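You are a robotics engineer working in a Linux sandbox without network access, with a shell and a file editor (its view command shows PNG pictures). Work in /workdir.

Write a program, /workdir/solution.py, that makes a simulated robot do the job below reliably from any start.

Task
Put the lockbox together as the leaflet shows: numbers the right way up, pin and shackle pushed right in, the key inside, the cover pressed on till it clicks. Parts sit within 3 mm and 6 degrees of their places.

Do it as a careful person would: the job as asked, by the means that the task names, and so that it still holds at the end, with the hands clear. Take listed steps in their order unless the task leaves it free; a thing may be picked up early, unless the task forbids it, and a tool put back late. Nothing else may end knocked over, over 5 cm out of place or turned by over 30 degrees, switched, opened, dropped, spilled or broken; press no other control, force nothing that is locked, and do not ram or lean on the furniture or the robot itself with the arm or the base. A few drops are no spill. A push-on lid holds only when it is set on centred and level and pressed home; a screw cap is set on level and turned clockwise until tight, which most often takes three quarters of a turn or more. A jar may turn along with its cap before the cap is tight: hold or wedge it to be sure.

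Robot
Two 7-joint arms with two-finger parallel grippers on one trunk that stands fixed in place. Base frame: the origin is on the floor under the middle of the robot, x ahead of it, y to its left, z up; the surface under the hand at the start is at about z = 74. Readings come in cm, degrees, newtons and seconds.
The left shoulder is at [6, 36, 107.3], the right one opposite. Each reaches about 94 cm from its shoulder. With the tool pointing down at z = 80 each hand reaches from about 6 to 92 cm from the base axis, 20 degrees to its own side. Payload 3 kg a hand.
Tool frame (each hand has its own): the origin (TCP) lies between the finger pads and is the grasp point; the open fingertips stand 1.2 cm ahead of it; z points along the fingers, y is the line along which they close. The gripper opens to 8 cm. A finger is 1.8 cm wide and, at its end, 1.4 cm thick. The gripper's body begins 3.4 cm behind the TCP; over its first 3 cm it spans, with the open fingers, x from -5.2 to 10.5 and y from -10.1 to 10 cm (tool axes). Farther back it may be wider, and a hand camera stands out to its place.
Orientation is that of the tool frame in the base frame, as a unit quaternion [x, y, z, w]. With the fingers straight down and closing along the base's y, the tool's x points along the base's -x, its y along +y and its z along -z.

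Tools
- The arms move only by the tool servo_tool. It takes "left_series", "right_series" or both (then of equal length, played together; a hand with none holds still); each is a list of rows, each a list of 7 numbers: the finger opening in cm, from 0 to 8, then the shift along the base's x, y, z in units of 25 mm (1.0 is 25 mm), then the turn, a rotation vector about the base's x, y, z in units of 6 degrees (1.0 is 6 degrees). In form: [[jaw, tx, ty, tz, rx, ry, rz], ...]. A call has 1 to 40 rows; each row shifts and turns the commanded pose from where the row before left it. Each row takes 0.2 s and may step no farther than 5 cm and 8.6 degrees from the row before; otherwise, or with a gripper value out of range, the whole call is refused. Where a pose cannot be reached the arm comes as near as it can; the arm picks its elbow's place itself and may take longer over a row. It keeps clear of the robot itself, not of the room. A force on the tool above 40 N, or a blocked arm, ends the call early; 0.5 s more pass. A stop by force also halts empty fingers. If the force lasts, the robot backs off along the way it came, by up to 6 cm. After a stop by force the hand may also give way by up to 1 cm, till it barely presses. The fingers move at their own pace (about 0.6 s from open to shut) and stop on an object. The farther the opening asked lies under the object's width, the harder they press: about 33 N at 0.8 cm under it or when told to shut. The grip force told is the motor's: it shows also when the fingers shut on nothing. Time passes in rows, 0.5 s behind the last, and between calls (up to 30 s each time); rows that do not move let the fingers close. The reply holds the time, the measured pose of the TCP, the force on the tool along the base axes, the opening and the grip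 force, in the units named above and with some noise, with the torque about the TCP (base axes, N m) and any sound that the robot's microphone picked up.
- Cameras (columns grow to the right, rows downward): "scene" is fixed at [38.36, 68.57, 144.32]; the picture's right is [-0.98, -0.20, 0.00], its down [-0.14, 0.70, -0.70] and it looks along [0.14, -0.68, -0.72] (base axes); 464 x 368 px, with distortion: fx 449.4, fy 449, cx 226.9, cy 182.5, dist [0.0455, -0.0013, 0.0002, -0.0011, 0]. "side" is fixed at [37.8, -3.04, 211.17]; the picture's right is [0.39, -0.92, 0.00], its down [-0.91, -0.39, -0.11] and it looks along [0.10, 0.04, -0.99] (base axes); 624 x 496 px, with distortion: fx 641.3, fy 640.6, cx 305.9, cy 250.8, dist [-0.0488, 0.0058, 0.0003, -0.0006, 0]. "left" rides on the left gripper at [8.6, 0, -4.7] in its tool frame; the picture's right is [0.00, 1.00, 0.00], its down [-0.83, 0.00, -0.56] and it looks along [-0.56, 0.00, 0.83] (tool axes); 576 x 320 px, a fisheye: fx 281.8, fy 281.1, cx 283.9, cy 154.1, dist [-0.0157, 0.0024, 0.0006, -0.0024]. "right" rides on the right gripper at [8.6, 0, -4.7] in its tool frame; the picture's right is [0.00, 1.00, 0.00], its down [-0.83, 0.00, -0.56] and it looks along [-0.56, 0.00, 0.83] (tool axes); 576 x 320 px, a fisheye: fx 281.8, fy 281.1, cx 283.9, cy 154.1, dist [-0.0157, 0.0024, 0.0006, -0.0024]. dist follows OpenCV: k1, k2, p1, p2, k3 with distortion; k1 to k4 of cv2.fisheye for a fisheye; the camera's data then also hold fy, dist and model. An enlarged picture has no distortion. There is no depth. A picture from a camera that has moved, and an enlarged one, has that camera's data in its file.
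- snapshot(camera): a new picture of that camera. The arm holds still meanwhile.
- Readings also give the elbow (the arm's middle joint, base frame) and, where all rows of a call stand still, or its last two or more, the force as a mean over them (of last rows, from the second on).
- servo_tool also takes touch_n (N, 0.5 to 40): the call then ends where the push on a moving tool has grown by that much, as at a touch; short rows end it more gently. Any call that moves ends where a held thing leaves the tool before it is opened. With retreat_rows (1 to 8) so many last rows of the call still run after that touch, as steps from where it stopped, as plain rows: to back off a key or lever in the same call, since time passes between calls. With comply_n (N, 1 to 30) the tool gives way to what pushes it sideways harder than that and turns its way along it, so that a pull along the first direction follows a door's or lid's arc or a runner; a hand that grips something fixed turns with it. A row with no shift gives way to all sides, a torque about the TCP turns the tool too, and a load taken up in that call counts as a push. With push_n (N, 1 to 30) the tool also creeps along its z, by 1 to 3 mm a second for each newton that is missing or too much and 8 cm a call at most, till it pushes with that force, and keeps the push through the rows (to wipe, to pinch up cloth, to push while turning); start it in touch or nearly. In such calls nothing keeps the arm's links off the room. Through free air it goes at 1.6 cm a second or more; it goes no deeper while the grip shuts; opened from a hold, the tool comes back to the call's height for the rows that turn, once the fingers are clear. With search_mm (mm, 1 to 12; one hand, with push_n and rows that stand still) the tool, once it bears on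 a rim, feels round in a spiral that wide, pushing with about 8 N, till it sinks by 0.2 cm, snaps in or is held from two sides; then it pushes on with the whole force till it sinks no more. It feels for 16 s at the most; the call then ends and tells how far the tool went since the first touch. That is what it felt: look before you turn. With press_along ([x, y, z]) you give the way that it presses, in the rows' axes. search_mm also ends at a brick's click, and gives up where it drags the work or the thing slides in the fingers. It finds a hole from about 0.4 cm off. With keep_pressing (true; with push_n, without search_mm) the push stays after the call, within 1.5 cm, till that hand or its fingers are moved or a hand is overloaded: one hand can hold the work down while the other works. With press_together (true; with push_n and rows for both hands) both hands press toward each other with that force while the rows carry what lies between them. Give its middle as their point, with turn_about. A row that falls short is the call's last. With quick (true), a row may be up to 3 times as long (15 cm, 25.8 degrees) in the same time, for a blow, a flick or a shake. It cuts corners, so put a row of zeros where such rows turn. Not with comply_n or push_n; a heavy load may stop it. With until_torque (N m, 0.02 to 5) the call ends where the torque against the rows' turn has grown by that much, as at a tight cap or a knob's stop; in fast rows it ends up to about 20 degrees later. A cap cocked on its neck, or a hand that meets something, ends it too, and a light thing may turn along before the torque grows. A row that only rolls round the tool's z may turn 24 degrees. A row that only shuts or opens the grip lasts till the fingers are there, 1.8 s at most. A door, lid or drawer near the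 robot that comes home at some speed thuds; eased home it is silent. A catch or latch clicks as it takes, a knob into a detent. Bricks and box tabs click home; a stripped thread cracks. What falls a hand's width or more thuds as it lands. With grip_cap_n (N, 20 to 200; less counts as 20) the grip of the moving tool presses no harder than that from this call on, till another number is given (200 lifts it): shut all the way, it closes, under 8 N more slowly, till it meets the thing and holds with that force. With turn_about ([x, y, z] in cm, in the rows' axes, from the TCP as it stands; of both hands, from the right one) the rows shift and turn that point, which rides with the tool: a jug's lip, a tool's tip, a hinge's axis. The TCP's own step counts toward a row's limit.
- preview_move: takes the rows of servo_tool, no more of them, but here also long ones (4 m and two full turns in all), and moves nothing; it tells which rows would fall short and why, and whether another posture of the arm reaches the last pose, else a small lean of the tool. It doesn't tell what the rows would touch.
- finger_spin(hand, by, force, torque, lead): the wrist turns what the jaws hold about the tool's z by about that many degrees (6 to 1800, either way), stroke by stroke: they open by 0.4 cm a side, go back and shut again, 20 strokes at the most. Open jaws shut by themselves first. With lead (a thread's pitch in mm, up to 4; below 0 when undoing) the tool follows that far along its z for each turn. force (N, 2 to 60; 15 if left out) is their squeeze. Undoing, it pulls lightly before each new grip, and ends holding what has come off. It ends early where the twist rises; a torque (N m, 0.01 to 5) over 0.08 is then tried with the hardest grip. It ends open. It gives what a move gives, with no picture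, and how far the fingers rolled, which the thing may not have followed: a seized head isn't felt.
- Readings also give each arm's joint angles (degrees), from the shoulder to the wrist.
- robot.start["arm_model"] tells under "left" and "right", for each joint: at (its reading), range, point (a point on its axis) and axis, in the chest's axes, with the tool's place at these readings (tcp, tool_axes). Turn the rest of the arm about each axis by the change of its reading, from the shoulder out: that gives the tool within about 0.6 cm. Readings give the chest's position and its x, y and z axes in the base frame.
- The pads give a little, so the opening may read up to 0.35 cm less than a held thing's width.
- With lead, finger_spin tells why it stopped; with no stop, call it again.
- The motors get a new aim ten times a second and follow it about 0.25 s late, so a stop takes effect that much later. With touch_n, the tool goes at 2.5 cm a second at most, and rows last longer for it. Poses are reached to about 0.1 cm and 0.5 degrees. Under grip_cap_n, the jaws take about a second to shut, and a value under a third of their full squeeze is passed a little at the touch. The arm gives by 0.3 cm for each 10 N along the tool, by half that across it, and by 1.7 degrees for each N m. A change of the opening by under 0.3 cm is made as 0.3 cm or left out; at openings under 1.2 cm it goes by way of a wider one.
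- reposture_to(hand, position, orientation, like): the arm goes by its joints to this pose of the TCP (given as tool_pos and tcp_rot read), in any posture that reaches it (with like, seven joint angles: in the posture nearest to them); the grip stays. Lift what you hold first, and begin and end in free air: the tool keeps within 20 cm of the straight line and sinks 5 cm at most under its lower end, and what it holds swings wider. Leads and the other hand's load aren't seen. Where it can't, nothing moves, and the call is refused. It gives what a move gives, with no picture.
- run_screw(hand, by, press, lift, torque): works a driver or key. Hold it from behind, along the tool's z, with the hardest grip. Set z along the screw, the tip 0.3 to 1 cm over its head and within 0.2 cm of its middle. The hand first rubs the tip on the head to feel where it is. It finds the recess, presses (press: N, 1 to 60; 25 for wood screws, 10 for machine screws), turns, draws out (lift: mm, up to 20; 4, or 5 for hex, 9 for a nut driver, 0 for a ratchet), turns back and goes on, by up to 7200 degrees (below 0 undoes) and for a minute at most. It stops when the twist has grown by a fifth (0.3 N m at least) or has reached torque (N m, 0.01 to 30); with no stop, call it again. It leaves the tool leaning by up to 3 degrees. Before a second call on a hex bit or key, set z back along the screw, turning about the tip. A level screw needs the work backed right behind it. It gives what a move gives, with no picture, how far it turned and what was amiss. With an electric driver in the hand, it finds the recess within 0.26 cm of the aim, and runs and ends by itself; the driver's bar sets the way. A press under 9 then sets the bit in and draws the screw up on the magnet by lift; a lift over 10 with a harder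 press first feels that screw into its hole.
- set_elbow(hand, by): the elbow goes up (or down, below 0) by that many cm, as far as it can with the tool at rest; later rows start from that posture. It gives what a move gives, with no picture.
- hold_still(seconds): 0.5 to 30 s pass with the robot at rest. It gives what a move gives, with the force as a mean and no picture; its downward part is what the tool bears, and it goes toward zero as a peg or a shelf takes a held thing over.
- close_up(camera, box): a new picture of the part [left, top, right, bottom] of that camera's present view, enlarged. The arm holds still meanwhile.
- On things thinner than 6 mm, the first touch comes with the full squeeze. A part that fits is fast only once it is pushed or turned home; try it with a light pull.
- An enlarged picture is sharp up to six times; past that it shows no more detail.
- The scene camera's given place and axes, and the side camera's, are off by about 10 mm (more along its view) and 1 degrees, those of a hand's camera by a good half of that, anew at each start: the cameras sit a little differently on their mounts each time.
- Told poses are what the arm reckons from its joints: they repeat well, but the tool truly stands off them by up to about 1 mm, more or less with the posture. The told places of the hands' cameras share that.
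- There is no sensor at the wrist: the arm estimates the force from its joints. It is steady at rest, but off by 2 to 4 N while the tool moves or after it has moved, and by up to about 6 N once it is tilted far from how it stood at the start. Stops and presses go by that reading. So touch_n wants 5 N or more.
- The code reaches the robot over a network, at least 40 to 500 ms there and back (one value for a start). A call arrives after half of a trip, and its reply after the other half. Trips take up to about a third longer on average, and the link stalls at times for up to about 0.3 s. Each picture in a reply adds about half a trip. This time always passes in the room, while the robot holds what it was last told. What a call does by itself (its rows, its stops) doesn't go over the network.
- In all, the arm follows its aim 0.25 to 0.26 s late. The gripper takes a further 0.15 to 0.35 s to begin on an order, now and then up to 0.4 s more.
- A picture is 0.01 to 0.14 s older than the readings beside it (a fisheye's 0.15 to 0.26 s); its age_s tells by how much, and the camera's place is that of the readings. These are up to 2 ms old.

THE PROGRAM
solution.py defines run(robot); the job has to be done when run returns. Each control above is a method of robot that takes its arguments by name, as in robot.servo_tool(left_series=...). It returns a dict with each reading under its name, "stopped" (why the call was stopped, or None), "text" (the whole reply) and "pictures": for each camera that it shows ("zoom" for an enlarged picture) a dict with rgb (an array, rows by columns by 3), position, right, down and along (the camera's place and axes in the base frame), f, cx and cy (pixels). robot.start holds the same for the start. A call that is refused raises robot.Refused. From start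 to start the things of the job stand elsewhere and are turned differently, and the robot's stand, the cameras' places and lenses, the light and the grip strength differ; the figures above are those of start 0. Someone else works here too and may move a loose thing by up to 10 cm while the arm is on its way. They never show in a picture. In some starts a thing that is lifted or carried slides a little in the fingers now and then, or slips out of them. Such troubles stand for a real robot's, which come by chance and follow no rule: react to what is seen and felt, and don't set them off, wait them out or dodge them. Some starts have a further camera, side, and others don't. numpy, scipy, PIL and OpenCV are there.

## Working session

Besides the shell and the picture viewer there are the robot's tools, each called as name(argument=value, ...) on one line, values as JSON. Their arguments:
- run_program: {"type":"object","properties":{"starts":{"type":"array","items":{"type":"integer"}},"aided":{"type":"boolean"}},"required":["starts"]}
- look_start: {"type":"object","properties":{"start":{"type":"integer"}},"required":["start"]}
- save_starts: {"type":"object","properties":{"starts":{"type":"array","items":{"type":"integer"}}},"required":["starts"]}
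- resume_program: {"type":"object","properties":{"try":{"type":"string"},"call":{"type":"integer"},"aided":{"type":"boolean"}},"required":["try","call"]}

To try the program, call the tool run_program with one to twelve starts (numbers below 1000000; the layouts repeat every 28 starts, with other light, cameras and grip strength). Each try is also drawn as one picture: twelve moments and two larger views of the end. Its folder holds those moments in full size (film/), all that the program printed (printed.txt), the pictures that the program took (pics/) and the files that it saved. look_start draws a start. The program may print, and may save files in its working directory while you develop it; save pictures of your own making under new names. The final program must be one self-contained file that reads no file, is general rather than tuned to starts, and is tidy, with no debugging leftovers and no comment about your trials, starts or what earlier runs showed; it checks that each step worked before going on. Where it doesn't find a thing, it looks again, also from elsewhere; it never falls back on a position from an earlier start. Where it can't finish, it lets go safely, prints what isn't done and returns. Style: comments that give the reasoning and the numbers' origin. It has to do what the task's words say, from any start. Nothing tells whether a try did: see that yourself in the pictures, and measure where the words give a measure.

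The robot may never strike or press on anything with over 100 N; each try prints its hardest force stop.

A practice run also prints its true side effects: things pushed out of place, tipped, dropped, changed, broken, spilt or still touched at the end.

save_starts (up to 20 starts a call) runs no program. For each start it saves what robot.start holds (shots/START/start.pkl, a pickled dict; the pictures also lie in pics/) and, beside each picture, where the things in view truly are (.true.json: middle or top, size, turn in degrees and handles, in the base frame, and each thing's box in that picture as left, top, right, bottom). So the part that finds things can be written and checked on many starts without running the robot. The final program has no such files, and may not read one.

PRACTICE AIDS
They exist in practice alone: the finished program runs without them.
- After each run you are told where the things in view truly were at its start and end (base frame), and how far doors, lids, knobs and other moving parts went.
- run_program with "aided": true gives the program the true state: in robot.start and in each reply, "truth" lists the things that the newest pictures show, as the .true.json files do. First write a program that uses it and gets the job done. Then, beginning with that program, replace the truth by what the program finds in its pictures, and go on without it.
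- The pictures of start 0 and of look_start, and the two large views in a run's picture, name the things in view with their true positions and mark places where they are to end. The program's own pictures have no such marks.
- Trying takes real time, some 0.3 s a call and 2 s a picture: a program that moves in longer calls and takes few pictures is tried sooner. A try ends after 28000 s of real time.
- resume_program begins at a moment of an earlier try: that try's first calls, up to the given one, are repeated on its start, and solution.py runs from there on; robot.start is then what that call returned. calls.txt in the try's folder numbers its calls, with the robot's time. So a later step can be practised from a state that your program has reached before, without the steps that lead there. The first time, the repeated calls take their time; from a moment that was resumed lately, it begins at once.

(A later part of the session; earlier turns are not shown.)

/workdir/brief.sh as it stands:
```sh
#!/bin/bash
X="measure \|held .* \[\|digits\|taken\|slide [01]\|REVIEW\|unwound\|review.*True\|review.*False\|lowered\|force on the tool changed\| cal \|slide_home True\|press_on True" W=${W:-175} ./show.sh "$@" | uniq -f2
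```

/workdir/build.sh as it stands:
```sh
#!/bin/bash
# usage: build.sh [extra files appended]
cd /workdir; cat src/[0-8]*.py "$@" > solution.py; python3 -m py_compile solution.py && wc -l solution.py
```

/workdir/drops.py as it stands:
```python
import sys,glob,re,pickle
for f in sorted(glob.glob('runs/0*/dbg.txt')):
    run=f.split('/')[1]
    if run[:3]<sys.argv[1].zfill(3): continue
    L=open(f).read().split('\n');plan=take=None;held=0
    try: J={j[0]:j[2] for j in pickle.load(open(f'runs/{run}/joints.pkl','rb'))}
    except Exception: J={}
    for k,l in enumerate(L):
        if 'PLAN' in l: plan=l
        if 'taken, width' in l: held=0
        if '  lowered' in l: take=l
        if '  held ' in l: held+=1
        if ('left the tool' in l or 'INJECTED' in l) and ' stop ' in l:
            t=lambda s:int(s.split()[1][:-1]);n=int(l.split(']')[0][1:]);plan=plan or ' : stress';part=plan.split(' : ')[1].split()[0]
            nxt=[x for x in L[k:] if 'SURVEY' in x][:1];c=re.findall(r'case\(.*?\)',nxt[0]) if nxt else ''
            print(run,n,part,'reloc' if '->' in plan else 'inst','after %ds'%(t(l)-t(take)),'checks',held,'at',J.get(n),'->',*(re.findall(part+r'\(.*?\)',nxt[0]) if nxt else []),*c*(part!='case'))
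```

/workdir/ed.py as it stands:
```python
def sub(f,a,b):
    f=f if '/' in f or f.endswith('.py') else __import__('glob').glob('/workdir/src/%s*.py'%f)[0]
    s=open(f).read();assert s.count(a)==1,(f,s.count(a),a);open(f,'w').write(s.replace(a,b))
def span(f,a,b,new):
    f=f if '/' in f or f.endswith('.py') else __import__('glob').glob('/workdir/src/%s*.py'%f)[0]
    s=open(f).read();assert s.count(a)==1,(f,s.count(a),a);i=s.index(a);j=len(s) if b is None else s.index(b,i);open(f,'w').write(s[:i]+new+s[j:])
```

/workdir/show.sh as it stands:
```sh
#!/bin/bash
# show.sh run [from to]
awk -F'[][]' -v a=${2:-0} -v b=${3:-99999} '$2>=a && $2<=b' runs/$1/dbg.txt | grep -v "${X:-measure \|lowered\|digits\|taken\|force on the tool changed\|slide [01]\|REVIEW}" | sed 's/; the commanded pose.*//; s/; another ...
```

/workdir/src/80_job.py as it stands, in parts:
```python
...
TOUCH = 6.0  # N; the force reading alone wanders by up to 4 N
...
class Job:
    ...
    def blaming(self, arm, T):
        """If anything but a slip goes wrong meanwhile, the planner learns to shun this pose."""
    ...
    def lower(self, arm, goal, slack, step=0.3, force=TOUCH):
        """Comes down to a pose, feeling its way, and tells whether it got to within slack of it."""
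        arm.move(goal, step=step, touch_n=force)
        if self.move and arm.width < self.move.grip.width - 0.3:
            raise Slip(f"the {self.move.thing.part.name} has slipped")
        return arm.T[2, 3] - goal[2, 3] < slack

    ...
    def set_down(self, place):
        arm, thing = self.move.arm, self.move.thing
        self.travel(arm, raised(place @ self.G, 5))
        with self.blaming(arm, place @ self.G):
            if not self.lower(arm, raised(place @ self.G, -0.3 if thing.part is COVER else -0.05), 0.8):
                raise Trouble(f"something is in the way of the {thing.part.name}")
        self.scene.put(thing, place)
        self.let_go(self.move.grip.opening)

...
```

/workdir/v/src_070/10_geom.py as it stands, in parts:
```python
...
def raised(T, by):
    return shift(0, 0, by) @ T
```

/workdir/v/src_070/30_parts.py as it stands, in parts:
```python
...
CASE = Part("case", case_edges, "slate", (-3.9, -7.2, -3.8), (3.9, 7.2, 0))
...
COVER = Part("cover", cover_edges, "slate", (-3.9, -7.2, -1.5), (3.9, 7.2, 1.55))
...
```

```bash
cd /workdir; cat src/30_parts.py src/60_scene.py
```

```text
# ---------------------------------------------------------------------------
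# The parts' shapes (cm), measured in enlarged pictures. In the finished box all their frames
# lie as the case's does: x toward the pin's head, y toward the shackle, z up.
# ---------------------------------------------------------------------------

@dataclass(frozen=True, eq=False)
class Part:
    name: str
    edges: object  # eye -> Edges, both in the part's frame
    channel: str  # the picture in which it is dark
    low: tuple  # two corners of the box round it
    high: tuple
    seen: float = 0.45  # least share of its edges that a close look has to find


AXLE = np.array([0.0, 0.2, -0.89])  # on the line of the pin; the case's origin is the middle of its top
CRADLES = (-1.8, 0.0, 1.8)
LEAFLET_SLOPE = 60.0
LEG = 2.21  # the shackle's legs and their holes lie this far from the middle


# The case's side walls, and the walls across it round key pocket, wheel compartment and slot.
WALLS = [*(((x0, -7.2, -3.8), (x1, 7.2, 0)) for x0, x1 in ((-3.9, -3.29), (3.29, 3.9))),
         *(((-3.9, y0, -3.8), (3.9, y1, 0)) for y0, y1 in ((-7.2, -6.7), (-3.51, -3.0), (3.4, 3.93), (5.2, 7.2)))]


def case_edges(eye, against=lambda outline: outline):
    """The outline (without the feet), and the rims of key pocket, wheel compartment and slot."""
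    return join(against(box_outline((-3.9, -7.2, -3.63), (3.9, 7.2, 0), eye)), opening(-3.2, 3.2, -6.7, -3.51, 0),
                opening(-3.29, 3.29, -3.0, 3.4, 0), opening(-3.29, 3.29, 3.93, 5.2, 0))


def wheel_edges(eye):
    """The white band's borders, and the black faces' outlines."""
    near = np.sign(eye[0])
    found = []
    for side in (1, -1):
        border = ring(side * 0.49, 1.595, 60)
        # Seen at a flat angle, the band hides the far black face and meets the background itself.
        black = (side == near) | (facing(border, eye) > 0.5)
        found.append(select(border._replace(inward=black[:, None] * side * X), facing(border, eye) > 0.2))
    front, back = ring(near * 0.595, 1.545, 60), ring(-near * 0.595, 1.545, 60)
    axial = abs(unit(eye)[0])
    if axial > 0.9:  # the band then stands out beyond the face
        front = ring(near * 0.49, 1.595, 60)
    if axial > 0.1:
        found.append(select(front, facing(front, eye) < (0.25 if axial > 0.6 else -0.15)))
    return join(*found, select(back, facing(back, eye) > 0.5))


def pin_edges(eye):
    found = [rod_outline(np.linspace(-4.0, 2.3, 25)[:, None] * X, X, 0.233, eye),
             rod_outline(np.linspace(3.2, 4.35, 8)[:, None] * X, X, 0.62, eye),
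             Edges(np.tile(-4.48 * X, (3, 1)), np.tile(unit(np.cross(X, eye)), (3, 1)), np.tile(X, (3, 1)))]
    for x, side in ((3.07, -1), (4.54, 1)):
        rim = ring(x, 0.62, 32)
        outline = facing(rim, eye) * np.sign(side * (x - eye[0])) > 0.2
        found.append(select(rim._replace(inward=rim.inward * 0 - side * X), outline))
    return join(*found)


def bent_rod(radius, eye, dark=1.0):
    """The shackle's bow, and its legs down to their necks."""
    angle = np.radians(np.linspace(10, 170, 24))[:, None]
    out = np.cos(angle) * X + np.sin(angle) * Y
    legs = [rod_outline(x * X + np.linspace(-3.4, 1.4, 20)[:, None] * Y, Y, radius, eye, dark) for x in (LEG, -LEG)]
    return join(rod_outline(1.54 * Y + LEG * out, np.cross(Z, out), radius, eye, dark), *legs)


def shackle_edges(eye):
    """The rod, with the neck and the knob at each of its ends."""
    found = [bent_rod(0.39, eye)]
    for x in (LEG, -LEG):
        found.append(rod_outline(x * X + np.linspace(-4.1, -3.87, 3)[:, None] * Y, Y, 0.25, eye))
        knob = np.array([x, -4.36, 0])
        sight = unit(eye - knob)
        ahead = unit(sight * sight[1] - Y)
        angle = np.radians(np.linspace(-90, 90, 13))[:, None]
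        out = np.cos(angle) * ahead + np.sin(angle) * np.cross(ahead, sight)
        found.append(Edges(knob + 0.39 * out, np.cross(sight, out), -out))
    return join(*found)


def gleam_edges(eye, half_width=0.17):
    """The bright line along the top of the shackle, and the bright spots on its knobs."""
    spot = placed(turn(Y, 90), ring(0, half_width, 10))
    knobs = [placed(shift(x, -4.36, 0), spot._replace(inward=-spot.inward)) for x in (LEG, -LEG)]
    return placed(shift(0, 0, 0.1), join(bent_rod(half_width, eye, -1.0), *knobs))


def shiny_edges(eye):
    """Steel mirrors what is round it, so either side of its outline may be the darker."""
    return either_way(shackle_edges(eye))


def knob_edges(eye):
    """In the dark of the case's slot, the shackle's necks and knobs are bright."""
    outline = shackle_edges(eye)
    return select(outline._replace(inward=-outline.inward), outline.points[:, 1] < -3.5)


def leg_edges(eye):
    outline = shackle_edges(eye)
    return select(outline, outline.points[:, 1] < 1.6)


def bow_edges(eye):
    outline = shackle_edges(eye)
    return select(outline, outline.points[:, 1] > 0.5)


def key_edges(eye):
    """The red head, a square with round corners and 0.86 cm high under its bevels, and the blade."""
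    found = []
    for quarter in range(4):
        side = join(line((1.26, -0.65, 0), (1.26, 0.65, 0), -X, 0.15),
                    placed(shift(0.65, 0.65, 0) @ turn(Y, -90), select(ring(0, 0.61, 16), slice(13, 16))))
        found.append(placed(shift(-1.56, 0, 0) @ turn(Z, 90 * quarter), side))
    head = join(*found)
    head = select(head, (head.points[:, 0] < -0.4) | (abs(head.points[:, 1]) > 0.5))
    head = head._replace(points=head.points - 0.43 * np.sign(facing(head, eye))[:, None] * Z)
    return join(head, line((0.3, -0.45, 0), (2.3, -0.45, 0), Y, 0.12), line((0.3, 0.35, 0), (2.3, 0.35, 0), -Y))


def letter_edges(eye):
    """The straight strokes of the word KEYS on the cover."""
    return join(*(line((*a, 0.35), (*b, 0.35), inward, 0.11) for a, b, inward in (
        ((-2.14, -5.82), (-2.14, -4.65), -X), ((-0.96, -5.82), (-0.96, -4.65), -X),
        ((-0.96, -5.82), (-0.04, -5.82), -Y), ((-0.96, -4.65), (-0.04, -4.65), Y),
        ((0.44, -5.82), (0.44, -5.35), -X), ((0.75, -5.82), (0.75, -5.35), X))))


def plate_edges(eye):
    """The cover's plate and its three windows."""
    top = 0.35
    found = [box_outline((-3.89, -7.2, 0), (3.89, 7.2, top), eye)]
    for x in CRADLES:
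        # Of a window's wall that the eye sees, it is the lower edge that stands out.
        for side in (1, -1):
            wall = x + side * 0.76
            z = top * (side * (eye[0] - wall) > 0)
            found.append(line((wall, -1.34, z), (wall, 1.73, z), side * X))
        z = top * (eye[1] > 1.73)
        found.append(line((x - 0.76, 1.73, z), (x + 0.76, 1.73, z), Y))
    return join(*found)


def cover_edges(eye):
    """Where the plate mirrors the sun, it is brighter than what is round it."""
    return join(either_way(plate_edges(eye)), letter_edges(eye))


def leaflet_edges(eye):
    """The leaflet's lower edge and its three darkest drawings; the origin is under the middle of that edge."""
    found = [line((-21, 0.5, 0), (21, 0.5, 0), -Y, 1.5)]
    for drawing in (((-19.5, 18.6), (-12.1, 16.4), (-10.6, 19.1), (-10.6, 20.6), (-17.3, 22.6), (-19.6, 20)),
                    ((0.6, 6.5), (6.5, 4.9), (7.9, 7.3), (7.8, 9), (2.6, 10.3), (0.6, 8.4)),
                    ((10.5, 5.6), (16.9, 5.6), (16.9, 9.1), (10.5, 9.1))):
        outline = np.c_[drawing, np.zeros(len(drawing))]
        found += [line(a, b, np.cross(Z, b - a), 0.8) for a, b in zip(outline, np.roll(outline, -1, 0))]
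    return placed(turn(X, LEAFLET_SLOPE), join(*found))


CASE = Part("case", case_edges, "slate", (-3.9, -7.2, -3.8), (3.9, 7.2, 0))
WHEEL = Part("wheel", wheel_edges, "grey", (-0.6, -1.55, -1.55), (0.6, 1.55, 1.55))
PIN = Part("pin", pin_edges, "brass", (-4.55, -0.65, -0.65), (4.55, 0.65, 0.65))
SHACKLE = Part("shackle", shiny_edges, "grey", (-2.65, -4.75, -0.4), (2.65, 4.15, 0.4))
KEY = Part("key", key_edges, "warm", (-2.8, -1.3, -0.5), (2.8, 1.3, 0.5))
COVER = Part("cover", cover_edges, "slate", (-3.9, -7.2, -1.5), (3.9, 7.2, 1.55))
LEAFLET = Part("leaflet", leaflet_edges, "grey", (-21, 0, 0), (21, 19.5, 26.5))

LETTERS = replace(COVER, edges=letter_edges)
DARK_COVER = replace(COVER, edges=lambda eye: join(plate_edges(eye), letter_edges(eye)))  # from afar
# Steel has little colour of its own. It shows by its gleam, by the shade round it, or against wood.
GLEAM, SHADE = replace(SHACKLE, edges=gleam_edges), replace(SHACKLE, edges=functools.partial(bent_rod, 0.58))
STEEL = replace(SHACKLE, edges=shackle_edges, channel="steel")
SHINING = replace(SHACKLE, edges=lambda eye: join(shiny_edges(eye), gleam_edges(eye, 0.25)))  # from close by


def corners(T, low, high, margin=0.0):
    ends = np.array([np.subtract(low, margin), np.add(high, margin)])
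    return carry(T, [ends[index, range(3)] for index in np.ndindex(2, 2, 2)])


def pad_edges(width):
    """The black finger pads' edges on the camera's side, in the tool's frame."""
    found = []
    for side in (1, -1):
        def corner(x, y, z):
            return x, side * (width / 2 + y), z
        found += [line(corner(0.93, 0.2, 0.957), corner(0.93, 0.935, 0.957), -Z, 0.06),
                  line(corner(0.93, 0.935, 0.957), corner(0.93, 0.935, -0.595), -side * Y, 0.1),
                  line(corner(0.93, 0.805, -0.595), corner(-0.76, 0.805, -0.595), -side * Y, 0.1),
                  line(corner(-0.76, 0.805, -0.595), corner(-0.76, 0.2, -0.595), X, 0.06)]
    return lambda eye: join(*found)


TIP = 1.24  # the fingertips touch things this far ahead of the TCP
# The hand's body, its camera, the box at its back and the wrist, in the tool's frame.
HAND_BOXES = (((-3.1, -10.1, -10), (3.1, 10.1, -3.4)), ((3, -1.6, -9), (10.6, 1.6, -4.4)),
              ((-5.3, -3, -8.2), (-3, 3, -4.6)), ((-4.6, -4.6, -22), (4.6, 4.6, -10)))


def finger_boxes(width):
    """Both fingers at an opening: 1.8 by 1.45 cm at the end, and thicker toward the hand."""
    return [((-half, min(ys), back), (half, max(ys), front))
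            for half, thick, back, front in ((0.9, 1.45, -0.6, TIP), (1.0, 2.0, -1.8, -0.6), (1.1, 2.7, -3.4, -1.8))
            for ys in (np.array([width / 2, width / 2 + thick]) * side for side in (1, -1))]


def skin(boxes, spacing):
    """Points all over the faces of some boxes."""
    points = []
    for low, high in boxes:
        axes = [np.linspace(a, b, 2 + int((b - a) / spacing)) for a, b in zip(low, high)]
        for k in range(3):
            faces = axes[:k] + [axes[k][[0, -1]]] + axes[k + 1:]
            points.append(np.stack(np.meshgrid(*faces), -1).reshape(-1, 3))
    return np.concatenate(points)


HAND_POINTS = skin(HAND_BOXES, 1.4)


@functools.cache
def finger_points(width):
    return skin(finger_boxes(width), 0.6)


# ---------------------------------------------------------------------------
# The table: what lies where, and where there is room
# ---------------------------------------------------------------------------

CELL, MAP_CORNER, MAP_SHAPE = 0.25, np.array([10.0, -70.0]), (440, 560)
WOOD_HEIGHT = 2.4  # of the highest block
LEAST_SCORE = 0.25  # of a candidate in an overview; true parts reach 0.3 to 0.9


def cells(points):
    index = np.clip(((points[..., :2] - MAP_CORNER) / CELL).astype(int), 0, np.subtract(MAP_SHAPE, 1))
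    return index[..., 0], index[..., 1]


def footprint(T, low, high, margin=0.0):
    """The cells under a posed box."""
    outline = cv2.convexHull(np.int32(np.c_[cells(corners(T, low, high, margin))[::-1]]))
    return cv2.fillConvexPoly(np.zeros(MAP_SHAPE, np.uint8), outline, 1) > 0


def disc(radius):
    return cv2.getStructuringElement(cv2.MORPH_ELLIPSE, (2 * round(radius / CELL) + 1,) * 2)


@functools.cache
def body_points(part, spacing):
    """The cover counts as plate, handle and what hangs under it, the leaflet as a wedge."""
    if part is LEAFLET:
        points = level_grid(np.arange(-22, 22, spacing), np.arange(-0.7, 20, spacing), 0.0).reshape(-1, 3)
        points[:, 2] = np.minimum((points[:, 1] + 0.8) * math.tan(math.radians(LEAFLET_SLOPE)), 27.5)
        return points
    if part is COVER:
        return skin([(part.low, (3.9, 7.2, 0.35)), ((-1.7, -3.3, 0), (1.7, -2.0, 1.55))], spacing)
    return skin([(part.low, part.high)], spacing)


def best_apart(candidates, count):
    """The best of some poses with scores, but no two in one place."""
    best = []
    for candidate in sorted(candidates, key=lambda candidate: -candidate[1]):
        if len(best) < count and all(gap(candidate[0], other[0])[0] > 1.6 for other in best):
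            best.append(candidate)
    return best


class Thing:
    """A part where it is. Its rest is None once it has been put into the case."""

    def __init__(self, part, rest, T):
        self.part, self.rest, self.T = part, rest, T
        self.read = rest is not WHEEL_STANDING  # only a close look tells which way up a wheel's digits are

    def box(self):
        return self.T, self.part.low, self.part.high

    @property
    def flat(self):
        return self.part is WHEEL and abs(self.T[2, 0]) > 0.7

    @property
    def table_rest(self):
        return WHEEL_FLAT if self.flat else ON_TABLE[self.part]


class Scene:
    def __init__(self, views, leaflet, edge, table):
        self.table, self.things = table, []
        self.overviews = [Overview(view, table) for view in views]
        self.fixed = np.full(MAP_SHAPE, -np.inf)
        places = level_grid(*(low + CELL * (np.arange(n) + 0.5) for low, n in zip(MAP_CORNER, MAP_SHAPE)), table)
        self.top = carry(inverse(edge), places)[..., 0] > 0.5
        if leaflet is not None:
            self.stamp(self.fixed, LEAFLET, leaflet)
        for overview in self.overviews:
            view = overview.view
            under = view.on_level(np.moveaxis(np.indices(view.rgb.shape[:2])[::-1], 0, -1), table)
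            overview.untaken &= self.top[cells(under)] & (abs(under[..., 1]) < 56)
            if leaflet is not None:
                overview.untaken &= ~silhouette(view, leaflet @ turn(X, LEAFLET_SLOPE), (-21.5, 0, -0.3), (21.5, 31, 0))
        self.bare = self.top & np.any([o.at(~o.tints["dark"] & ~o.tints["wood"], places) for o in self.overviews], 0)
        # From wherever it is seen, a point inside a block is covered by wood, something dark or the shackle's thin rod.
        inside = places + 0.9 * Z
        wood = np.any([o.at(o.tints["wood"] & o.untaken, inside) for o in self.overviews], 0)
        for o in self.overviews:
            wood &= ~ndimage.binary_opening(o.at(~o.tints["wood"] & ~o.tints["dark"], inside), disc(0.5))
        self.wood = cv2.morphologyEx(np.uint8(wood), cv2.MORPH_CLOSE, disc(0.75)) > 0

    # --- finding

    def find(self, rests, count, doubted, least=LEAST_SCORE):
        """Adds the best candidates for a part. Those at doubted places have failed a closer look."""
        found, heights = [], self.heights()
        for rest in rests if count > 0 else ():
            candidates = [candidate for overview in self.overviews for candidate in overview.candidates(rest)]
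            if rest.part is COVER:
                # It is looked for level, and then fits only faintly if it leans.
                tilted = (self.tilted_cover(T) for T, _ in best_apart(candidates, 4))
                candidates = [candidate for candidate in tilted if candidate.score > 1.6 * least]
            for T, score in candidates:
                score *= 0.6 ** sum(how is rest and gap(T, where)[0] < 1.5 for how, where in doubted)
                if score > least:
                    found.append((T, score * 0.6 ** self.unlikely(rest, T, heights), rest))
        for T, _, rest in best_apart(found, count):
            self.add(Thing(rest.part, rest, T))

    def unlikely(self, rest, T, heights):
        if rest.part is WHEEL:
            # The slots in the wooden holder and the borders of dark things look much like wheels.
            return int(heights[cells(T[:3, 3])] > self.table)
        if rest is SHACKLE_ON_EDGE:
            return 2  # half a shackle is far more easily seen in something else than a whole one
        return int(rest.part in (PIN, SHACKLE) and rest.propped != (self.wood_round(T) > 0.6))

    def tilted_cover(self, T):
        ends = corners(T, COVER.low, COVER.high)
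        nearest = sorted(self.overviews, key=lambda o: (-o.at(o.usable, ends).sum(), gap(o.view.camera, T)[0]))
        views, hands = [o.view for o in nearest[:2]], nearest[0].hand + nearest[1].hand
        found = Fit(T, 0.0)
        for _ in range(2):
            # A steep cover is too far from level to be reached in one fit.
            if found.score < 0.7:
                found = best_fit([found, *(measure_cover(found.T @ turn(Z, yaw), views, hands) for yaw in (0, 180))])
        return found

    def wood_round(self, T):
        """The share of wood on a circle round a place."""
        return self.wood[cells(T[:3, 3] + 1.4 * ring(0, 1, 16).points[:, [1, 2, 0]])].mean()

    def add(self, thing):
        self.things.append(thing)
        for overview in self.overviews:
            overview.untaken &= ~silhouette(overview.view, *thing.box(), 0.3)
        if not thing.rest or (thing.part in (PIN, KEY, CASE) and not thing.rest.propped):
            # Brass and red pass for wood.
            self.wood &= ~footprint(*thing.box(), 1.0 if thing.T[2, 3] > self.table + 2 else 0.6)
        if thing.part is not COVER:
            self.bare |= footprint(*thing.box(), 1.0) & self.top

    def of(self, part):
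        return [thing for thing in self.things if thing.part is part and thing.rest]

    @property
    def case(self):
        return next(iter(self.of(CASE)), None)

    def along_with(self, thing):
        """A thing and all that moves when it does."""
        return [thing] + [other for other in self.things if thing.part is CASE and not other.rest]

    def put(self, thing, T):
        move = T @ inverse(thing.T)
        for other in self.along_with(thing):
            other.T = move @ other.T

    def covered(self, thing, without):
        """Whether the cover lies on a thing."""
        inner = carry(thing.T, 0.8 * body_points(thing.part, 0.5))
        return any(footprint(*cover.box())[cells(inner)].any() and cover.T[2, 3] > thing.T[2, 3]
                   for cover in self.of(COVER) if cover is not thing and cover not in without)

    def bears(self, C, step):
        """Whether a case at C stays wholly on the table if a step's push takes it 2 cm along."""
        return step.way is None or self.top[cells(corners(C @ pose(-2 * unit(step.way)), CASE.low, CASE.high))].all()

    def on_table(self, T, rest):
        return shift(T[0, 3], T[1, 3], self.table) @ turn(Z, yaw_of(T @ inverse(rest.lift))) @ rest.lift

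    # --- room

    def stamp(self, heights, part, T):
        points = carry(T, body_points(part, 0.15))
        np.maximum.at(heights, cells(points), points[:, 2])

    def heights(self, without=(), margin=0.25, unpropped=None):
        """How high everything stands, widened by a margin, were some things and one's support away."""
        wood = self.wood
        if unpropped and unpropped.rest.propped:
            # The pin's head stands out over the holder's edge; the other two lie on top of their blocks.
            low = (3.0, *PIN.low[1:]) if unpropped.part is PIN else unpropped.part.low
            wood = wood & ~footprint(unpropped.T, low, unpropped.part.high, 0.3 if unpropped.part is COVER else 2.5)
        heights = np.where(wood, np.maximum(self.fixed, self.table + WOOD_HEIGHT), self.fixed)
        for thing in self.things:
            if thing not in without:
                self.stamp(heights, thing.part, thing.T)
        return np.maximum(cv2.dilate(heights + margin, disc(margin)), self.table - 0.05)

    def detours(self, carried, start, end):
        """Ways by two spots on which a load passes over fewer things than on the straight way, the best first."""
        def near(mask, reach):
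            return ndimage.distance_transform_edt(~mask) * CELL < reach

        radius = np.linalg.norm(carried[0].part.high[:2])
        risk = 1 + 5 * near(self.heights(carried) > self.table, radius + 1.5) + 30 * near(~self.top, radius + 2)
        if self.case not in carried:
            # What falls into the case is the hardest to get back.
            risk += 60 * near(footprint(*self.case.box()), min(radius, 2.0) - 0.2)
        spots = np.r_[[start, end], level_grid(range(27, 72, 4), range(-40, 41, 4), start[2]).reshape(-1, 3)]
        ways = spots[None] - spots[:, None]
        legs = np.linalg.norm(ways[..., :2], axis=-1) * np.mean(
            [risk[cells(spots[:, None] + share * ways)] for share in np.linspace(0.02, 0.98, 30)], 0)
        cost = legs[0][:, None] + legs + legs[1][None]
        best = np.unravel_index(np.argsort(cost, axis=None)[:200], cost.shape)
        return [spots[[i, j]] for i, j in zip(*best) if cost[i, j] < legs[0, 1] - 3]

    def room(self, heights):
        """For each cell, how far the table is bare all round; below 0, how far it is to the bare table."""
        free = self.bare & ~self.wood & (heights < self.table)
        return (ndimage.distance_transform_edt(free) - ndimage.distance_transform_edt(~free)) * CELL


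def clears(points, heights):
    return bool((points[:, 2] > heights[cells(points)]).all())
```

```bash
cd /workdir; python3 drops.py 55 | grep -v stress | cut -c1-150 | awk '{print $1,$2,$3,$4,$6,$8}' | column -c 200 | tail -40; python3 drops.py 40 | grep -v "checks 0" | cut -c1-200
```

```text
041_start0 2074 shackle inst after 13s checks 1 at [56.77, -1.72, 76.95] -> shackle(56.1 -1.6 -107) case(44.1 2.1 -106)
041_start1 385 wheel reloc after 1s checks 1 at [72.42, -4.61, 80.45] -> wheel(73.7 -5.2 68) case(44.1 0.2 -156)
043_start50 500 cover inst after 1s checks 1 at [61.7, 34.69, 80.74] -> cover(62.1 37.1 -9) case(41.6 1.8 -45)
048_start80 450 pin inst after 2s checks 1 at [68.14, -38.83, 77.81] -> pin(72.3 -40.1 166) case(54.8 1.9 129)
049_start62 632 shackle inst after 14s checks 1 at [34.8, -8.99, 80.88] -> shackle(39.6 -13.3 36) case(42.4 -0.9 37)
049_start62 1565 shackle inst after 12s checks 1 at [36.77, -17.89, 80.62] -> shackle(36.3 -25.2 18) case(42.6 -1.0 37)
049_start65 616 shackle inst after 2s checks 1 at [53.17, 21.23, 80.25] -> case(43.4 0.0 -58)
054_start120 367 shackle reloc after 2s checks 2 at [87.0, -21.2, 79.86] -> shackle(87.5 -21.4 -87) case(43.0 1.3 -49)
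054_start133 2295 shackle inst after 8s checks 1 at [53.73, -30.67, 77.0] -> shackle(51.7 -28.7 -143) case(45.4 -20.7 -140)
054_start140 244 pin inst after 2s checks 1 at [59.68, -22.53, 78.51] -> pin(59.7 -18.6 -90) case(34.1 -4.0 -31)
056_start140 832 shackle inst after 2s checks 1 at [30.43, -1.4, 77.2] -> shackle(31.3 -1.4 73) case(41.6 -5.1 74)
062_start215 630 cover inst after 2s checks 1 at [60.43, 24.29, 80.16] -> cover(62.7 22.9 -126) case(56.5 -1.7 95)
063_start218 713 cover inst after 14s checks 1 at [36.63, 4.82, 83.49] ->
067_start223 1039 shackle inst after 4s checks 1 at [55.88, -2.3, 77.05] -> shackle(55.1 -2.1 -103) case(44.1 0.2 -101)
071_start236 245 pin inst after 1s checks 1 at [54.98, -18.87, 77.69] -> pin(56.6 -15.2 -109) case(44.0 0.1 -138)
072_start242 353 pin inst after 1s checks 1 at [65.63, -29.22, 77.79] -> pin(63.9 -33.8 112) case(43.9 -2.1 18)
072_start242 525 shackle inst after 24s checks 2 at [79.89, -13.14, 81.31] -> shackle(74.5 -11.7 -112) case(43.9 -2.8 17)
072_start246 287 shackle inst after 10s checks 1 at [76.12, -4.05, 82.3] -> shackle(71.0 0.3 -122) case(41.6 2.1 -44)
072_start246 477 key inst after 2s checks 1 at [60.93, 10.88, 78.09] -> key(62.0 10.0 -44) case(41.4 1.9 -44)
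073_start250 378 shackle inst after 1s checks 1 at [74.03, -14.2, 79.61] -> shackle(72.8 -14.9 -103) case(44.0 0.1 -156)
074_start256 210 pin inst after 1s checks 1 at [53.53, -20.26, 78.66] -> pin(53.0 -16.2 -82) case(40.5 -6.0 36)bash: column: command not found
```

```bash
cd /workdir; python3 drops.py 40 | grep -v stress | awk '{print $3,$4,$6}' | sort | uniq -c | awk '{printf "%s×%s/%s/%s  ", $1,$2,$3,$4} END {print ""}' | fold -w 200; python3 - <<'E'
from ed import *
sub('80','''        with self.blaming(arm, place @ self.G):
            if not self.lower(arm, raised(place @ self.G, -0.3 if thing.part is COVER else -0.05), 0.8):
''','''        # The case's weight makes the force reading wander farther than a small part's does.
        force = 2 * TOUCH if thing.part is CASE else TOUCH
        with self.blaming(arm, place @ self.G):
            if not self.lower(arm, raised(place @ self.G, -0.3 if thing.part is COVER else -0.05), 0.8, force=force):
''')
E
sed -i 's/_wrap(Job,.lower.,lambda s,r,arm,goal,\*a:/_wrap(Job,"lower",lambda s,r,arm,goal,*a,**k:/' dbg.py; grep -n '"lower"' dbg.py; ./build.sh dbg.py
```

```text
1×case/reloc/0s  1×case/reloc/14s  1×case/reloc/1s  1×case/reloc/2s  1×case/reloc/3s  3×case/reloc/4s  2×case/reloc/5s  2×case/reloc/6s  1×cover/inst/14s  1×cover/inst/1s  1×cover/inst/2s  2×cover/ins
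t/3s  1×cover/inst/4s  4×cover/inst/5s  1×cover/reloc/2s  1×cover/reloc/6s  1×key/inst/2s  2×key/inst/3s  1×key/inst/4s  2×key/inst/5s  2×key/inst/6s  1×key/inst/7s  1×none/inst/3s  1×pin/inst/12s  3×
pin/inst/1s  3×pin/inst/2s  2×pin/inst/3s  4×pin/inst/4s  5×pin/inst/5s  3×pin/reloc/3s  1×pin/reloc/6s  1×shackle/inst/10s  1×shackle/inst/12s  1×shackle/inst/13s  1×shackle/inst/14s  1×shackle/inst/
1s  1×shackle/inst/24s  3×shackle/inst/2s  4×shackle/inst/3s  3×shackle/inst/4s  4×shackle/inst/5s  4×shackle/inst/6s  1×shackle/inst/8s  1×shackle/reloc/2s  1×shackle/reloc/3s  1×shackle/reloc/4s  2×
shackle/reloc/5s  2×wheel/inst/2s  5×wheel/inst/3s  4×wheel/inst/4s  1×wheel/inst/5s  3×wheel/inst/6s  1×wheel/reloc/13s  2×wheel/reloc/1s  1×wheel/reloc/3s  3×wheel/reloc/5s  
95:_wrap(Job,"lower",lambda s,r,arm,goal,*a,**k:_p('  lowered',(arm.T-goal)[:3,3],arm.force,'rows left',_ST.get('rows')))
2331 solution.py
```

run_program(starts=[259,260,261,262,263,264])

```text
start 259: the program ran to its end; ended at 970 s after 624 calls; force stops 0; side effects: none; picture: runs/075_start259/film.png
truly, at the start (base frame, cm): lockbox case middle [42.6, -1.7, 75.9], turned 163.0 degrees; number wheel middle [42.0, -13.6, 75.5], turned 43.0 degrees; number wheel middle [72.0, 3.2, 75.5], turned 101.0 degrees; number wheel middle [72.2, 6.6, 75.5], turned 86.0 degrees; axle pin middle [60.9, -26.7, 74.5], turned -128.0 degrees; steel shackle middle [75.6, -7.8, 76.2], turned -71.0 degrees; door key middle [58.8, 14.7, 74.5], turned -86.0 degrees; lockbox cover middle [71.0, 29.1, 76.5], turned 78.0 degrees; cover rest block middle [65.6, 30.6, 75.2], turned -82.0 degrees; wheel holder middle [61.0, -10.0, 74.8], turned -90.0 degrees; shackle block middle [74.4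, -8.2, 74.9], turned -71.0 degrees
truly, at the end (base frame, cm): lockbox case middle [43.7, 0.9, 75.9], turned -150.0 degrees; number wheel middle [45.4, 1.6, 76.8], turned -150.0 degrees; number wheel middle [42.2, -0.2, 76.9], turned -150.0 degrees; number wheel middle [43.8, 0.7, 76.8], turned -150.0 degrees; axle pin middle [43.0, 0.2, 76.9], turned -150.0 degrees; steel shackle middle [47.9, -6.4, 76.0], turned -150.0 degrees; door key middle [41.4, 5.5, 76.5], turned -151.0 degrees; lockbox cover middle [43.7, 0.9, 77.9], turned -150.0 degrees
the left hand has lost what it held; looking again
the right hand has lost what it held; looking again
the lockbox is together

start 260: the program ran to its end; ended at 803 s after 514 calls; force stops 1, the hardest at 40 N; side effects: none; picture: runs/075_start260/film.png
truly, at the start (base frame, cm): lockbox case middle [75.0, -3.7, 75.9], turned 161.0 degrees; number wheel middle [65.0, 7.7, 75.5], turned 150.0 degrees; number wheel middle [82.3, -31.7, 75.5], turned -41.0 degrees; number wheel middle [62.8, -9.9, 75.5], turned -122.0 degrees; axle pin middle [68.0, -37.6, 74.5], turned 156.0 degrees; steel shackle middle [87.4, -21.3, 76.2], turned -86.0 degrees; door key middle [72.6, 9.4, 74.5], turned -21.0 degrees; lockbox cover middle [69.4, 26.1, 76.5], turned 123.0 degrees; wheel holder middle [66.0, -25.0, 74.8], turned -90.0 degrees; cover rest block middle [66.6, 22.6, 75.2], turned -97.0 degrees
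truly, at the end (base frame, cm): lockbox case middle [43.5, -0.3, 75.9], turned -49.0 degrees; number wheel middle [43.7, -0.1, 76.8], turned -49.0 degrees; number wheel middle [44.9, -1.5, 76.8], turned -49.0 degrees; number wheel middle [42.5, 1.2, 76.8], turned -49.0 degrees; axle pin middle [44.3, -0.7, 76.9], turned -49.0 degrees; steel shackle middle [49.8, 5.4, 76.0], turned -49.0 degrees; door key middle [39.7, -3.6, 76.5], turned -49.0 degrees; lockbox cover middle [43.5, -0.3, 77.9], turned -49.0 degrees
the key isn't where it was seen; looking again
the lockbox is together

start 261: the program ran to its end; ended at 748 s after 532 calls; force stops 0; side effects: none; picture: runs/075_start261/film.png
truly, at the start (base frame, cm): lockbox case middle [49.8, 3.1, 75.9], turned -104.0 degrees; number wheel middle [65.1, 9.8, 75.5], turned -151.0 degrees; number wheel middle [68.9, 4.3, 75.5], turned 138.0 degrees; number wheel middle [67.7, -0.5, 75.5], turned 130.0 degrees; axle pin middle [56.4, -29.6, 74.5], turned -13.0 degrees; steel shackle middle [74.2, -13.0, 76.2], turned -87.0 degrees; door key middle [54.7, 17.2, 74.5], turned -65.0 degrees; lockbox cover middle [54.6, 23.6, 76.3], turned -34.0 degrees; cover rest block middle [56.1, 29.8, 75.2], turned -101.0 degrees; wheel holder middle [61.0, -15.0, 74.8], turned -90.0 degrees; shackle block middle [72.9, -13.0, 74.9], turned -87.0 degrees
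truly, at the end (base frame, cm): lockbox case middle [43.5, -0.1, 75.9], turned -59.0 degrees; number wheel middle [42.8, 1.6, 76.9], turned -59.0 degrees; number wheel middle [43.7, 0.1, 76.9], turned -59.0 degrees; number wheel middle [44.6, -1.5, 76.9], turned -59.0 degrees; axle pin middle [44.2, -0.7, 76.9], turned -59.0 degrees; steel shackle middle [50.8, 4.3, 76.0], turned -59.0 degrees; door key middle [39.2, -2.7, 76.5], turned -59.0 degrees; lockbox cover middle [43.5, -0.1, 77.9], turned -59.0 degrees; cover rest block middle [56.1, 29.8, 75.2], turned -101.0 degrees
the lockbox is together

start 262: the program ran to its end; ended at 1390 s after 940 calls; force stops 0; side effects: none; picture: runs/075_start262/film.png
truly, at the start (base frame, cm): lockbox case middle [42.7, -19.1, 75.9], turned 169.0 degrees; number wheel middle [57.5, -5.9, 75.5], turned -169.0 degrees; number wheel middle [49.9, -5.9, 75.5], turned -13.0 degrees; number wheel middle [50.9, -11.3, 75.5], turned -133.0 degrees; axle pin middle [32.3, -28.4, 74.5], turned 95.0 degrees; steel shackle middle [73.5, -14.8, 76.2], turned -92.0 degrees; door key middle [63.7, 10.0, 74.5], turned -35.0 degrees; lockbox cover middle [52.1, 20.9, 76.5], turned -100.0 degrees; cover rest block middle [52.1, 20.9, 75.2], turned -100.0 degrees; wheel holder middle [56.0, -25.0, 74.8], turned -90.0 degrees; shackle block middle [72.1, -14.7, 74.9], turned -92.0 degrees
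truly, at the end (base frame, cm): lockbox case middle [38.4, -0.2, 75.9], turned -71.0 degrees; number wheel middle [38.0, 1.5, 76.9], turned -71.0 degrees; number wheel middle [39.2, -1.8, 76.8], turned -71.0 degrees; number wheel middle [38.6, -0.2, 76.8], turned -71.0 degrees; axle pin middle [38.9, -1.0, 76.9], turned -71.0 degrees; steel shackle middle [46.4, 2.5, 76.0], turned -72.0 degrees; door key middle [33.6, -1.8, 76.5], turned -71.0 degrees; lockbox cover middle [38.4, -0.2, 77.9], turned -71.0 degrees; wheel holder middle [56.0, -25.0, 74.8], turned -90.0 degrees; cover rest block middle [52.1, 20.9, 75.2], turned -100.0 degrees
the right hand has lost what it held; looking again
the left hand has lost what it held; looking again
the right hand has lost what it held; looking again
the key isn't where it was seen; looking again
the left hand has lost what it held; looking again
the left hand has lost what it held; looking again
the lockbox is together

start 263: the program ran to its end; ended at 640 s after 426 calls; force stops 0; side effects: none; picture: runs/075_start263/film.png
truly, at the start (base frame, cm): lockbox case middle [58.7, 9.5, 75.9], turned -26.0 degrees; number wheel middle [68.9, 3.6, 75.5], turned 136.0 degrees; number wheel middle [73.8, 5.8, 75.5], turned 117.0 degrees; number wheel middle [78.7, -22.6, 75.5], turned 48.0 degrees; axle pin middle [46.8, -5.2, 74.5], turned -74.0 degrees; steel shackle middle [75.6, -11.3, 76.2], turned -96.0 degrees; door key middle [60.4, 24.2, 74.5], turned 171.0 degrees; lockbox cover middle [78.3, 31.1, 76.2], turned -45.0 degrees; wheel holder middle [61.0, -10.0, 74.8], turned -90.0 degrees; shackle block middle [74.2, -11.2, 74.9], turned -96.0 degrees; cover rest block middle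 [74.6, 36.0, 75.2], turned -77.0 degrees
truly, at the end (base frame, cm): lockbox case middle [37.7, 1.7, 75.9], turned -26.0 degrees; number wheel middle [37.8, 1.9, 76.8], turned -26.0 degrees; number wheel middle [39.4, 1.1, 76.8], turned -26.0 degrees; number wheel middle [36.2, 2.7, 76.8], turned -26.0 degrees; axle pin middle [38.6, 1.5, 76.9], turned -26.0 degrees; steel shackle middle [41.5, 9.3, 76.0], turned -26.0 degrees; door key middle [35.4, -2.9, 76.5], turned -26.0 degrees; lockbox cover middle [37.7, 1.7, 77.9], turned -26.0 degrees
the lockbox is together

start 264: the program ran to its end; ended at 933 s after 490 calls; force stops 0; side effects: none; picture: runs/075_start264/film.png
truly, at the start (base frame, cm): lockbox case middle [69.7, 14.8, 75.9], turned -4.0 degrees; number wheel middle [82.4, 25.5, 75.5], turned 152.0 degrees; number wheel middle [83.3, 17.7, 75.5], turned 180.0 degrees; number wheel middle [52.3, 13.9, 75.5], turned -4.0 degrees; axle pin middle [56.6, -15.1, 74.5], turned -112.0 degrees; steel shackle middle [79.2, -7.9, 76.2], turned -61.0 degrees; door key middle [50.8, 32.9, 74.5], turned 176.0 degrees; lockbox cover middle [64.1, 33.3, 75.9], turned 50.0 degrees; cover rest block middle [72.0, 39.0, 75.2], turned -90.0 degrees; wheel holder middle [66.0, -5.0, 74.8], turned -90.0 degrees
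truly, at the end (base frame, cm): lockbox case middle [43.7, 0.2, 75.9], turned -126.0 degrees; number wheel middle [43.9, 0.1, 76.9], turned -126.0 degrees; number wheel middle [42.9, -1.4, 76.8], turned -126.0 degrees; number wheel middle [45.0, 1.5, 76.9], turned -126.0 degrees; axle pin middle [43.4, -0.7, 76.9], turned -126.0 degrees; steel shackle middle [50.6, -4.8, 76.0], turned -126.0 degrees; door key middle [39.6, 3.1, 76.5], turned -126.0 degrees; lockbox cover middle [43.7, 0.2, 77.9], turned -126.0 degrees
the case isn't where it was seen; looking again
the lockbox is together
```

```bash
cd /workdir; grep -h -B3 -A4 "40 N" runs/075_start260/dbg.txt | cut -c1-330; for r in runs/07[1-5]*; do grep -A2 "40 N" $r/dbg.txt | grep -v "40 N" | cut -c1-100 | sed "s|^|$r |" ; done; ./brief.sh 075_start262 | grep "PLAN\|!!" | cut -c1-140
```

```text
[465] 709s    stop stopped in row 20 (left hand): the force on the tool changed by as much as was asked; the  []
[466] 714s    stop stopped in row 11 (left hand): the force on the tool changed by as much as was asked; the  []
[467] 717s    stop stopped in row 13 (left hand): the force on the tool changed by as much as was asked; the  []
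[468] 720s    stop stopped in row 16 (left hand): the force on the tool passed its limit at 40 N (the readings are from after the stop); the commanded pose is now the measured one []
[468] 724s   press_on False [ 0.07 -0.1   0.39] [-1.2 -0.6 -1.1]
[476] 733s   held cover 0.91 [-0.04  0.   -0.12  0.11 -0.19  0.07]
[477] 733s   measure case 0.99 [ 0.    0.02 -0.02  0.1 ]
[484] 742s    stop stopped in row 20 (left hand): the force on the tool changed by as much as was asked; the  []
runs/071_start235 [374] 530s   measure case 0.97 [ 0.05  0.04  0.07 -0.06]
runs/071_start235 [375] 530s   measure key 0.81 [-0.02 -0.03  0.   -1.03]
runs/072_start246 [76] 94s table 73.990 [ 0.8 -1.1 -0.9]
runs/072_start246 [76] 94s SURVEY case(74.8 15.0 15) cover(62.0 37.2 -8) key(62.0 9.6 -46) pin(78.4 -21.5 39) shackle(
runs/073_start252 [73] 92s table 74.010 [-0.5 -0.4 -2.3]
runs/073_start252 [73] 92s SURVEY case(60.8 0.2 88) cover(53.1 33.0 -177) key(45.1 4.3 175) pin(59.6 -18.5 -90) shackl
runs/075_start260 [468] 724s   press_on False [ 0.07 -0.1   0.39] [-1.2 -0.6 -1.1]
runs/075_start260 [476] 733s   held cover 0.91 [-0.04  0.   -0.12  0.11 -0.19  0.07]
[77] 106s PLAN wheel 1 : case at [ 42.8 -19.1] 168, right arm, cost 1.2 (grip 0 lean 0) -> [44.  0.] -41
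[95] 160s !! the right hand has lost what it held; looking again
[152] 229s PLAN wheel 1 : wheel at [57.6 -6. ] 10, right arm, cost 0.2 (grip 0 lean 0) 
[157] 269s PLAN wheel 1 : wheel at [57.5 -5.9] -169, right arm, cost 0.2 (grip 0 lean 0) 
[188] 318s PLAN wheel 2 : wheel at [ 51.  -11.3] 46, left arm, cost 0.3 (grip 0 lean 0) 
[197] 332s PLAN wheel 2 : wheel at [ 51.  -11.2] -133, right arm, cost 0.1 (grip 0 lean 0) 
[233] 386s PLAN wheel 3 : wheel at [49.9 -5.9] 168, right arm, cost 0.1 (grip 0 lean 0) 
[238] 393s PLAN wheel 3 : wheel at [49.9 -5.9] -12, right arm, cost 0.1 (grip 0 lean 0) 
[274] 445s PLAN pin : pin at [ 32.3 -28.5] 95, left arm, cost 1.8 (grip 1 lean 0) -> [ 48. -14.] 50
[301] 490s PLAN pin : pin at [ 48. -14.] 50, left arm, cost 0.3 (grip 0 lean 0) 
[315] 511s !! the left hand has lost what it held; looking again
[393] 608s PLAN pin : pin at [ 48.5 -14.2] 47, left arm, cost 0.3 (grip 0 lean 0) 
[444] 702s PLAN shackle : shackle at [ 73.8 -14.8] -91, right arm, cost 0.5 (grip 0 lean 0) 
[479] 756s !! the right hand has lost what it held; looking again
[551] 841s PLAN key : key at [63.9  9.9] -35, left arm, cost 0.3 (grip 0 lean 0) 
[562] 865s !! the key isn't where it was seen; looking again
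[633] 952s PLAN key : key at [58.3  9.3] -37, left arm, cost 0.2 (grip 0 lean 0) 
[653] 988s !! the left hand has lost what it held; looking again
[744] 1103s PLAN key : key at [58.7  6.6] -38, left arm, cost 0.3 (grip 0 lean 0) 
[764] 1143s !! the left hand has lost what it held; looking again
[858] 1263s PLAN key : key at [55.9 -2.5] -45, right arm, cost 0.3 (grip 0 lean 0) 
[894] 1315s PLAN cover : cover at [52.3 20.9] -100, left arm, cost 0.2 (grip 0 lean 1) 
[940] 1390s !! the lockbox is together
```

```bash
cd /workdir; X=zzz W=200 ./show.sh 075_start260 440 500; grep -B2 -A3 "40 N" runs/071_start235/dbg.txt runs/072_start246/dbg.txt runs/073_start252/dbg.txt | cut -c1-220; grep -h "press_on" runs/0[67]*/dbg.txt | awk '{print $4}' | sort | uniq -c
```

```text
[440] 670s   review shackle True [ 0.   -0.05  0.    0.23 -0.   -0.  ]
[440] 670s REVIEW done: 6
[440] 670s PLAN cover : cover at [69.3 26.1] 123, left arm, cost 0.3 (grip 0 lean 1) 
[444] 678s   measure cover 0.97 [ 0.01 -0.06 -0.04 -0.61  0.98  0.05]
[446] 681s   lowered [-0.04 -0.   -0.04] [-1.1 -0.1 -2.8] rows left None
[447] 681s   measure cover 0.96 [-0.01  0.01  0.01  0.14  0.27  0.03]
[450] 687s   lowered [ 0.02 -0.02  0.03] [-0.2 -0.1 -2.8] rows left None
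[453] 691s   taken, width 1.26
[458] 702s   held cover 0.92 [ 0.03 -0.01 -0.05  0.01 -0.24 -0.3 ]
[459] 702s   measure case 0.98 [ 0.01 -0.02  0.    0.02]
[465] 709s    stop stopped in row 20 (left hand): the force on the tool changed by as much as was asked; the  []
[466] 714s    stop stopped in row 11 (left hand): the force on the tool changed by as much as was asked; the  []
[467] 717s    stop stopped in row 13 (left hand): the force on the tool changed by as much as was asked; the  []
[468] 720s    stop stopped in row 16 (left hand): the force on the tool passed its limit at 40 N (the readings are from after the stop)
[468] 724s   press_on False [ 0.07 -0.1   0.39] [-1.2 -0.6 -1.1]
[476] 733s   held cover 0.91 [-0.04  0.   -0.12  0.11 -0.19  0.07]
[477] 733s   measure case 0.99 [ 0.    0.02 -0.02  0.1 ]
[484] 742s    stop stopped in row 20 (left hand): the force on the tool changed by as much as was asked; the  []
[485] 747s    stop stopped in row 12 (left hand): the force on the tool changed by as much as was asked; the  []
[486] 750s    stop stopped in row 13 (left hand): the force on the tool changed by as much as was asked; the  []
[487] 753s    stop stopped in row 15 (left hand): the force on the tool changed by as much as was asked; the  []
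[487] 757s   press_on False [-0.06  0.06  0.36] [ 0.7  3.6 -3.4]
[493] 764s   held cover 0.94 [-0.    0.    0.   -0.05 -0.    0.02]
[494] 764s   measure case 0.98 [ 0.02  0.   -0.02 -0.05]
[500] 772s    stop stopped in row 24 (left hand): the force on the tool changed by as much as was asked; the  []
runs/071_start235/dbg.txt-[362] 515s   measure case 1.00 [-0.09  0.   -0.02  0.09]
runs/071_start235/dbg.txt-[366] 521s   lowered [-0.07  0.02  0.06] [-0.3 -0.6  3.7] rows left None
runs/071_start235/dbg.txt:[367] 521s    stop stopped in row 1 (left hand): the force on the tool passed its limit at 40 N (the readings are from after the stop); the commanded pose is now the measured one []
runs/071_start235/dbg.txt-[374] 530s   measure case 0.97 [ 0.05  0.04  0.07 -0.06]
runs/071_start235/dbg.txt-[375] 530s   measure key 0.81 [-0.02 -0.03  0.   -1.03]
runs/071_start235/dbg.txt-[375] 530s   review key True 
--
runs/072_start246/dbg.txt-[14] 12s cal left 1.00 [-0.06 -0.04  0.16 -0.04  0.   -0.33]
runs/072_start246/dbg.txt-[24] 18s cal right 1.00 [-0.18  0.45 -1.09 -0.48 -0.09 -0.59]
runs/072_start246/dbg.txt:[73] 89s    stop stopped in row 7 (right hand): the force on the tool passed its limit at 40 N (the readings are from after the stop); the commanded pose is now the measured one []
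runs/072_start246/dbg.txt-[76] 94s table 73.990 [ 0.8 -1.1 -0.9]
runs/072_start246/dbg.txt-[76] 94s SURVEY case(74.8 15.0 15) cover(62.0 37.2 -8) key(62.0 9.6 -46) pin(78.4 -21.5 39) shackle(76.2 -4.1 -121) wheel(48.6 -3.1 136) wheel(59.0 -27.4 63) wheel(49.8 -15.6 34)
runs/072_start246/dbg.txt-[76] 94s PLAN wheel 1 : case at [74.8 15. ] 15, left arm, cost 0.6 (grip 0 lean 0) -> [42.  2.] -44
--
runs/073_start252/dbg.txt-[12] 10s cal left 1.00 [-0.41  0.41  0.21 -0.45 -0.18 -0.05]
runs/073_start252/dbg.txt-[20] 15s cal right 1.00 [-0.27 -0.21  0.45  0.26  0.38  0.07]
runs/073_start252/dbg.txt:[72] 89s    stop stopped in row 5 (right hand): the force on the tool passed its limit at 40 N (the readings are from after the stop); the commanded pose is now the measured one []
runs/073_start252/dbg.txt-[73] 92s table 74.010 [-0.5 -0.4 -2.3]
runs/073_start252/dbg.txt-[73] 92s SURVEY case(60.8 0.2 88) cover(53.1 33.0 -177) key(45.1 4.3 175) pin(59.6 -18.5 -90) shackle(77.0 -18.8 -68) wheel(44.4 -7.4 37) wheel(49.7 -18.0 12) wheel(57.8 15.0 105)
runs/073_start252/dbg.txt-[73] 92s PLAN wheel 1 : case at [60.8  0.2] 88, left arm, cost 0.9 (grip 0 lean 0) -> [34. -4.] -31
      4 False
     59 True
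```

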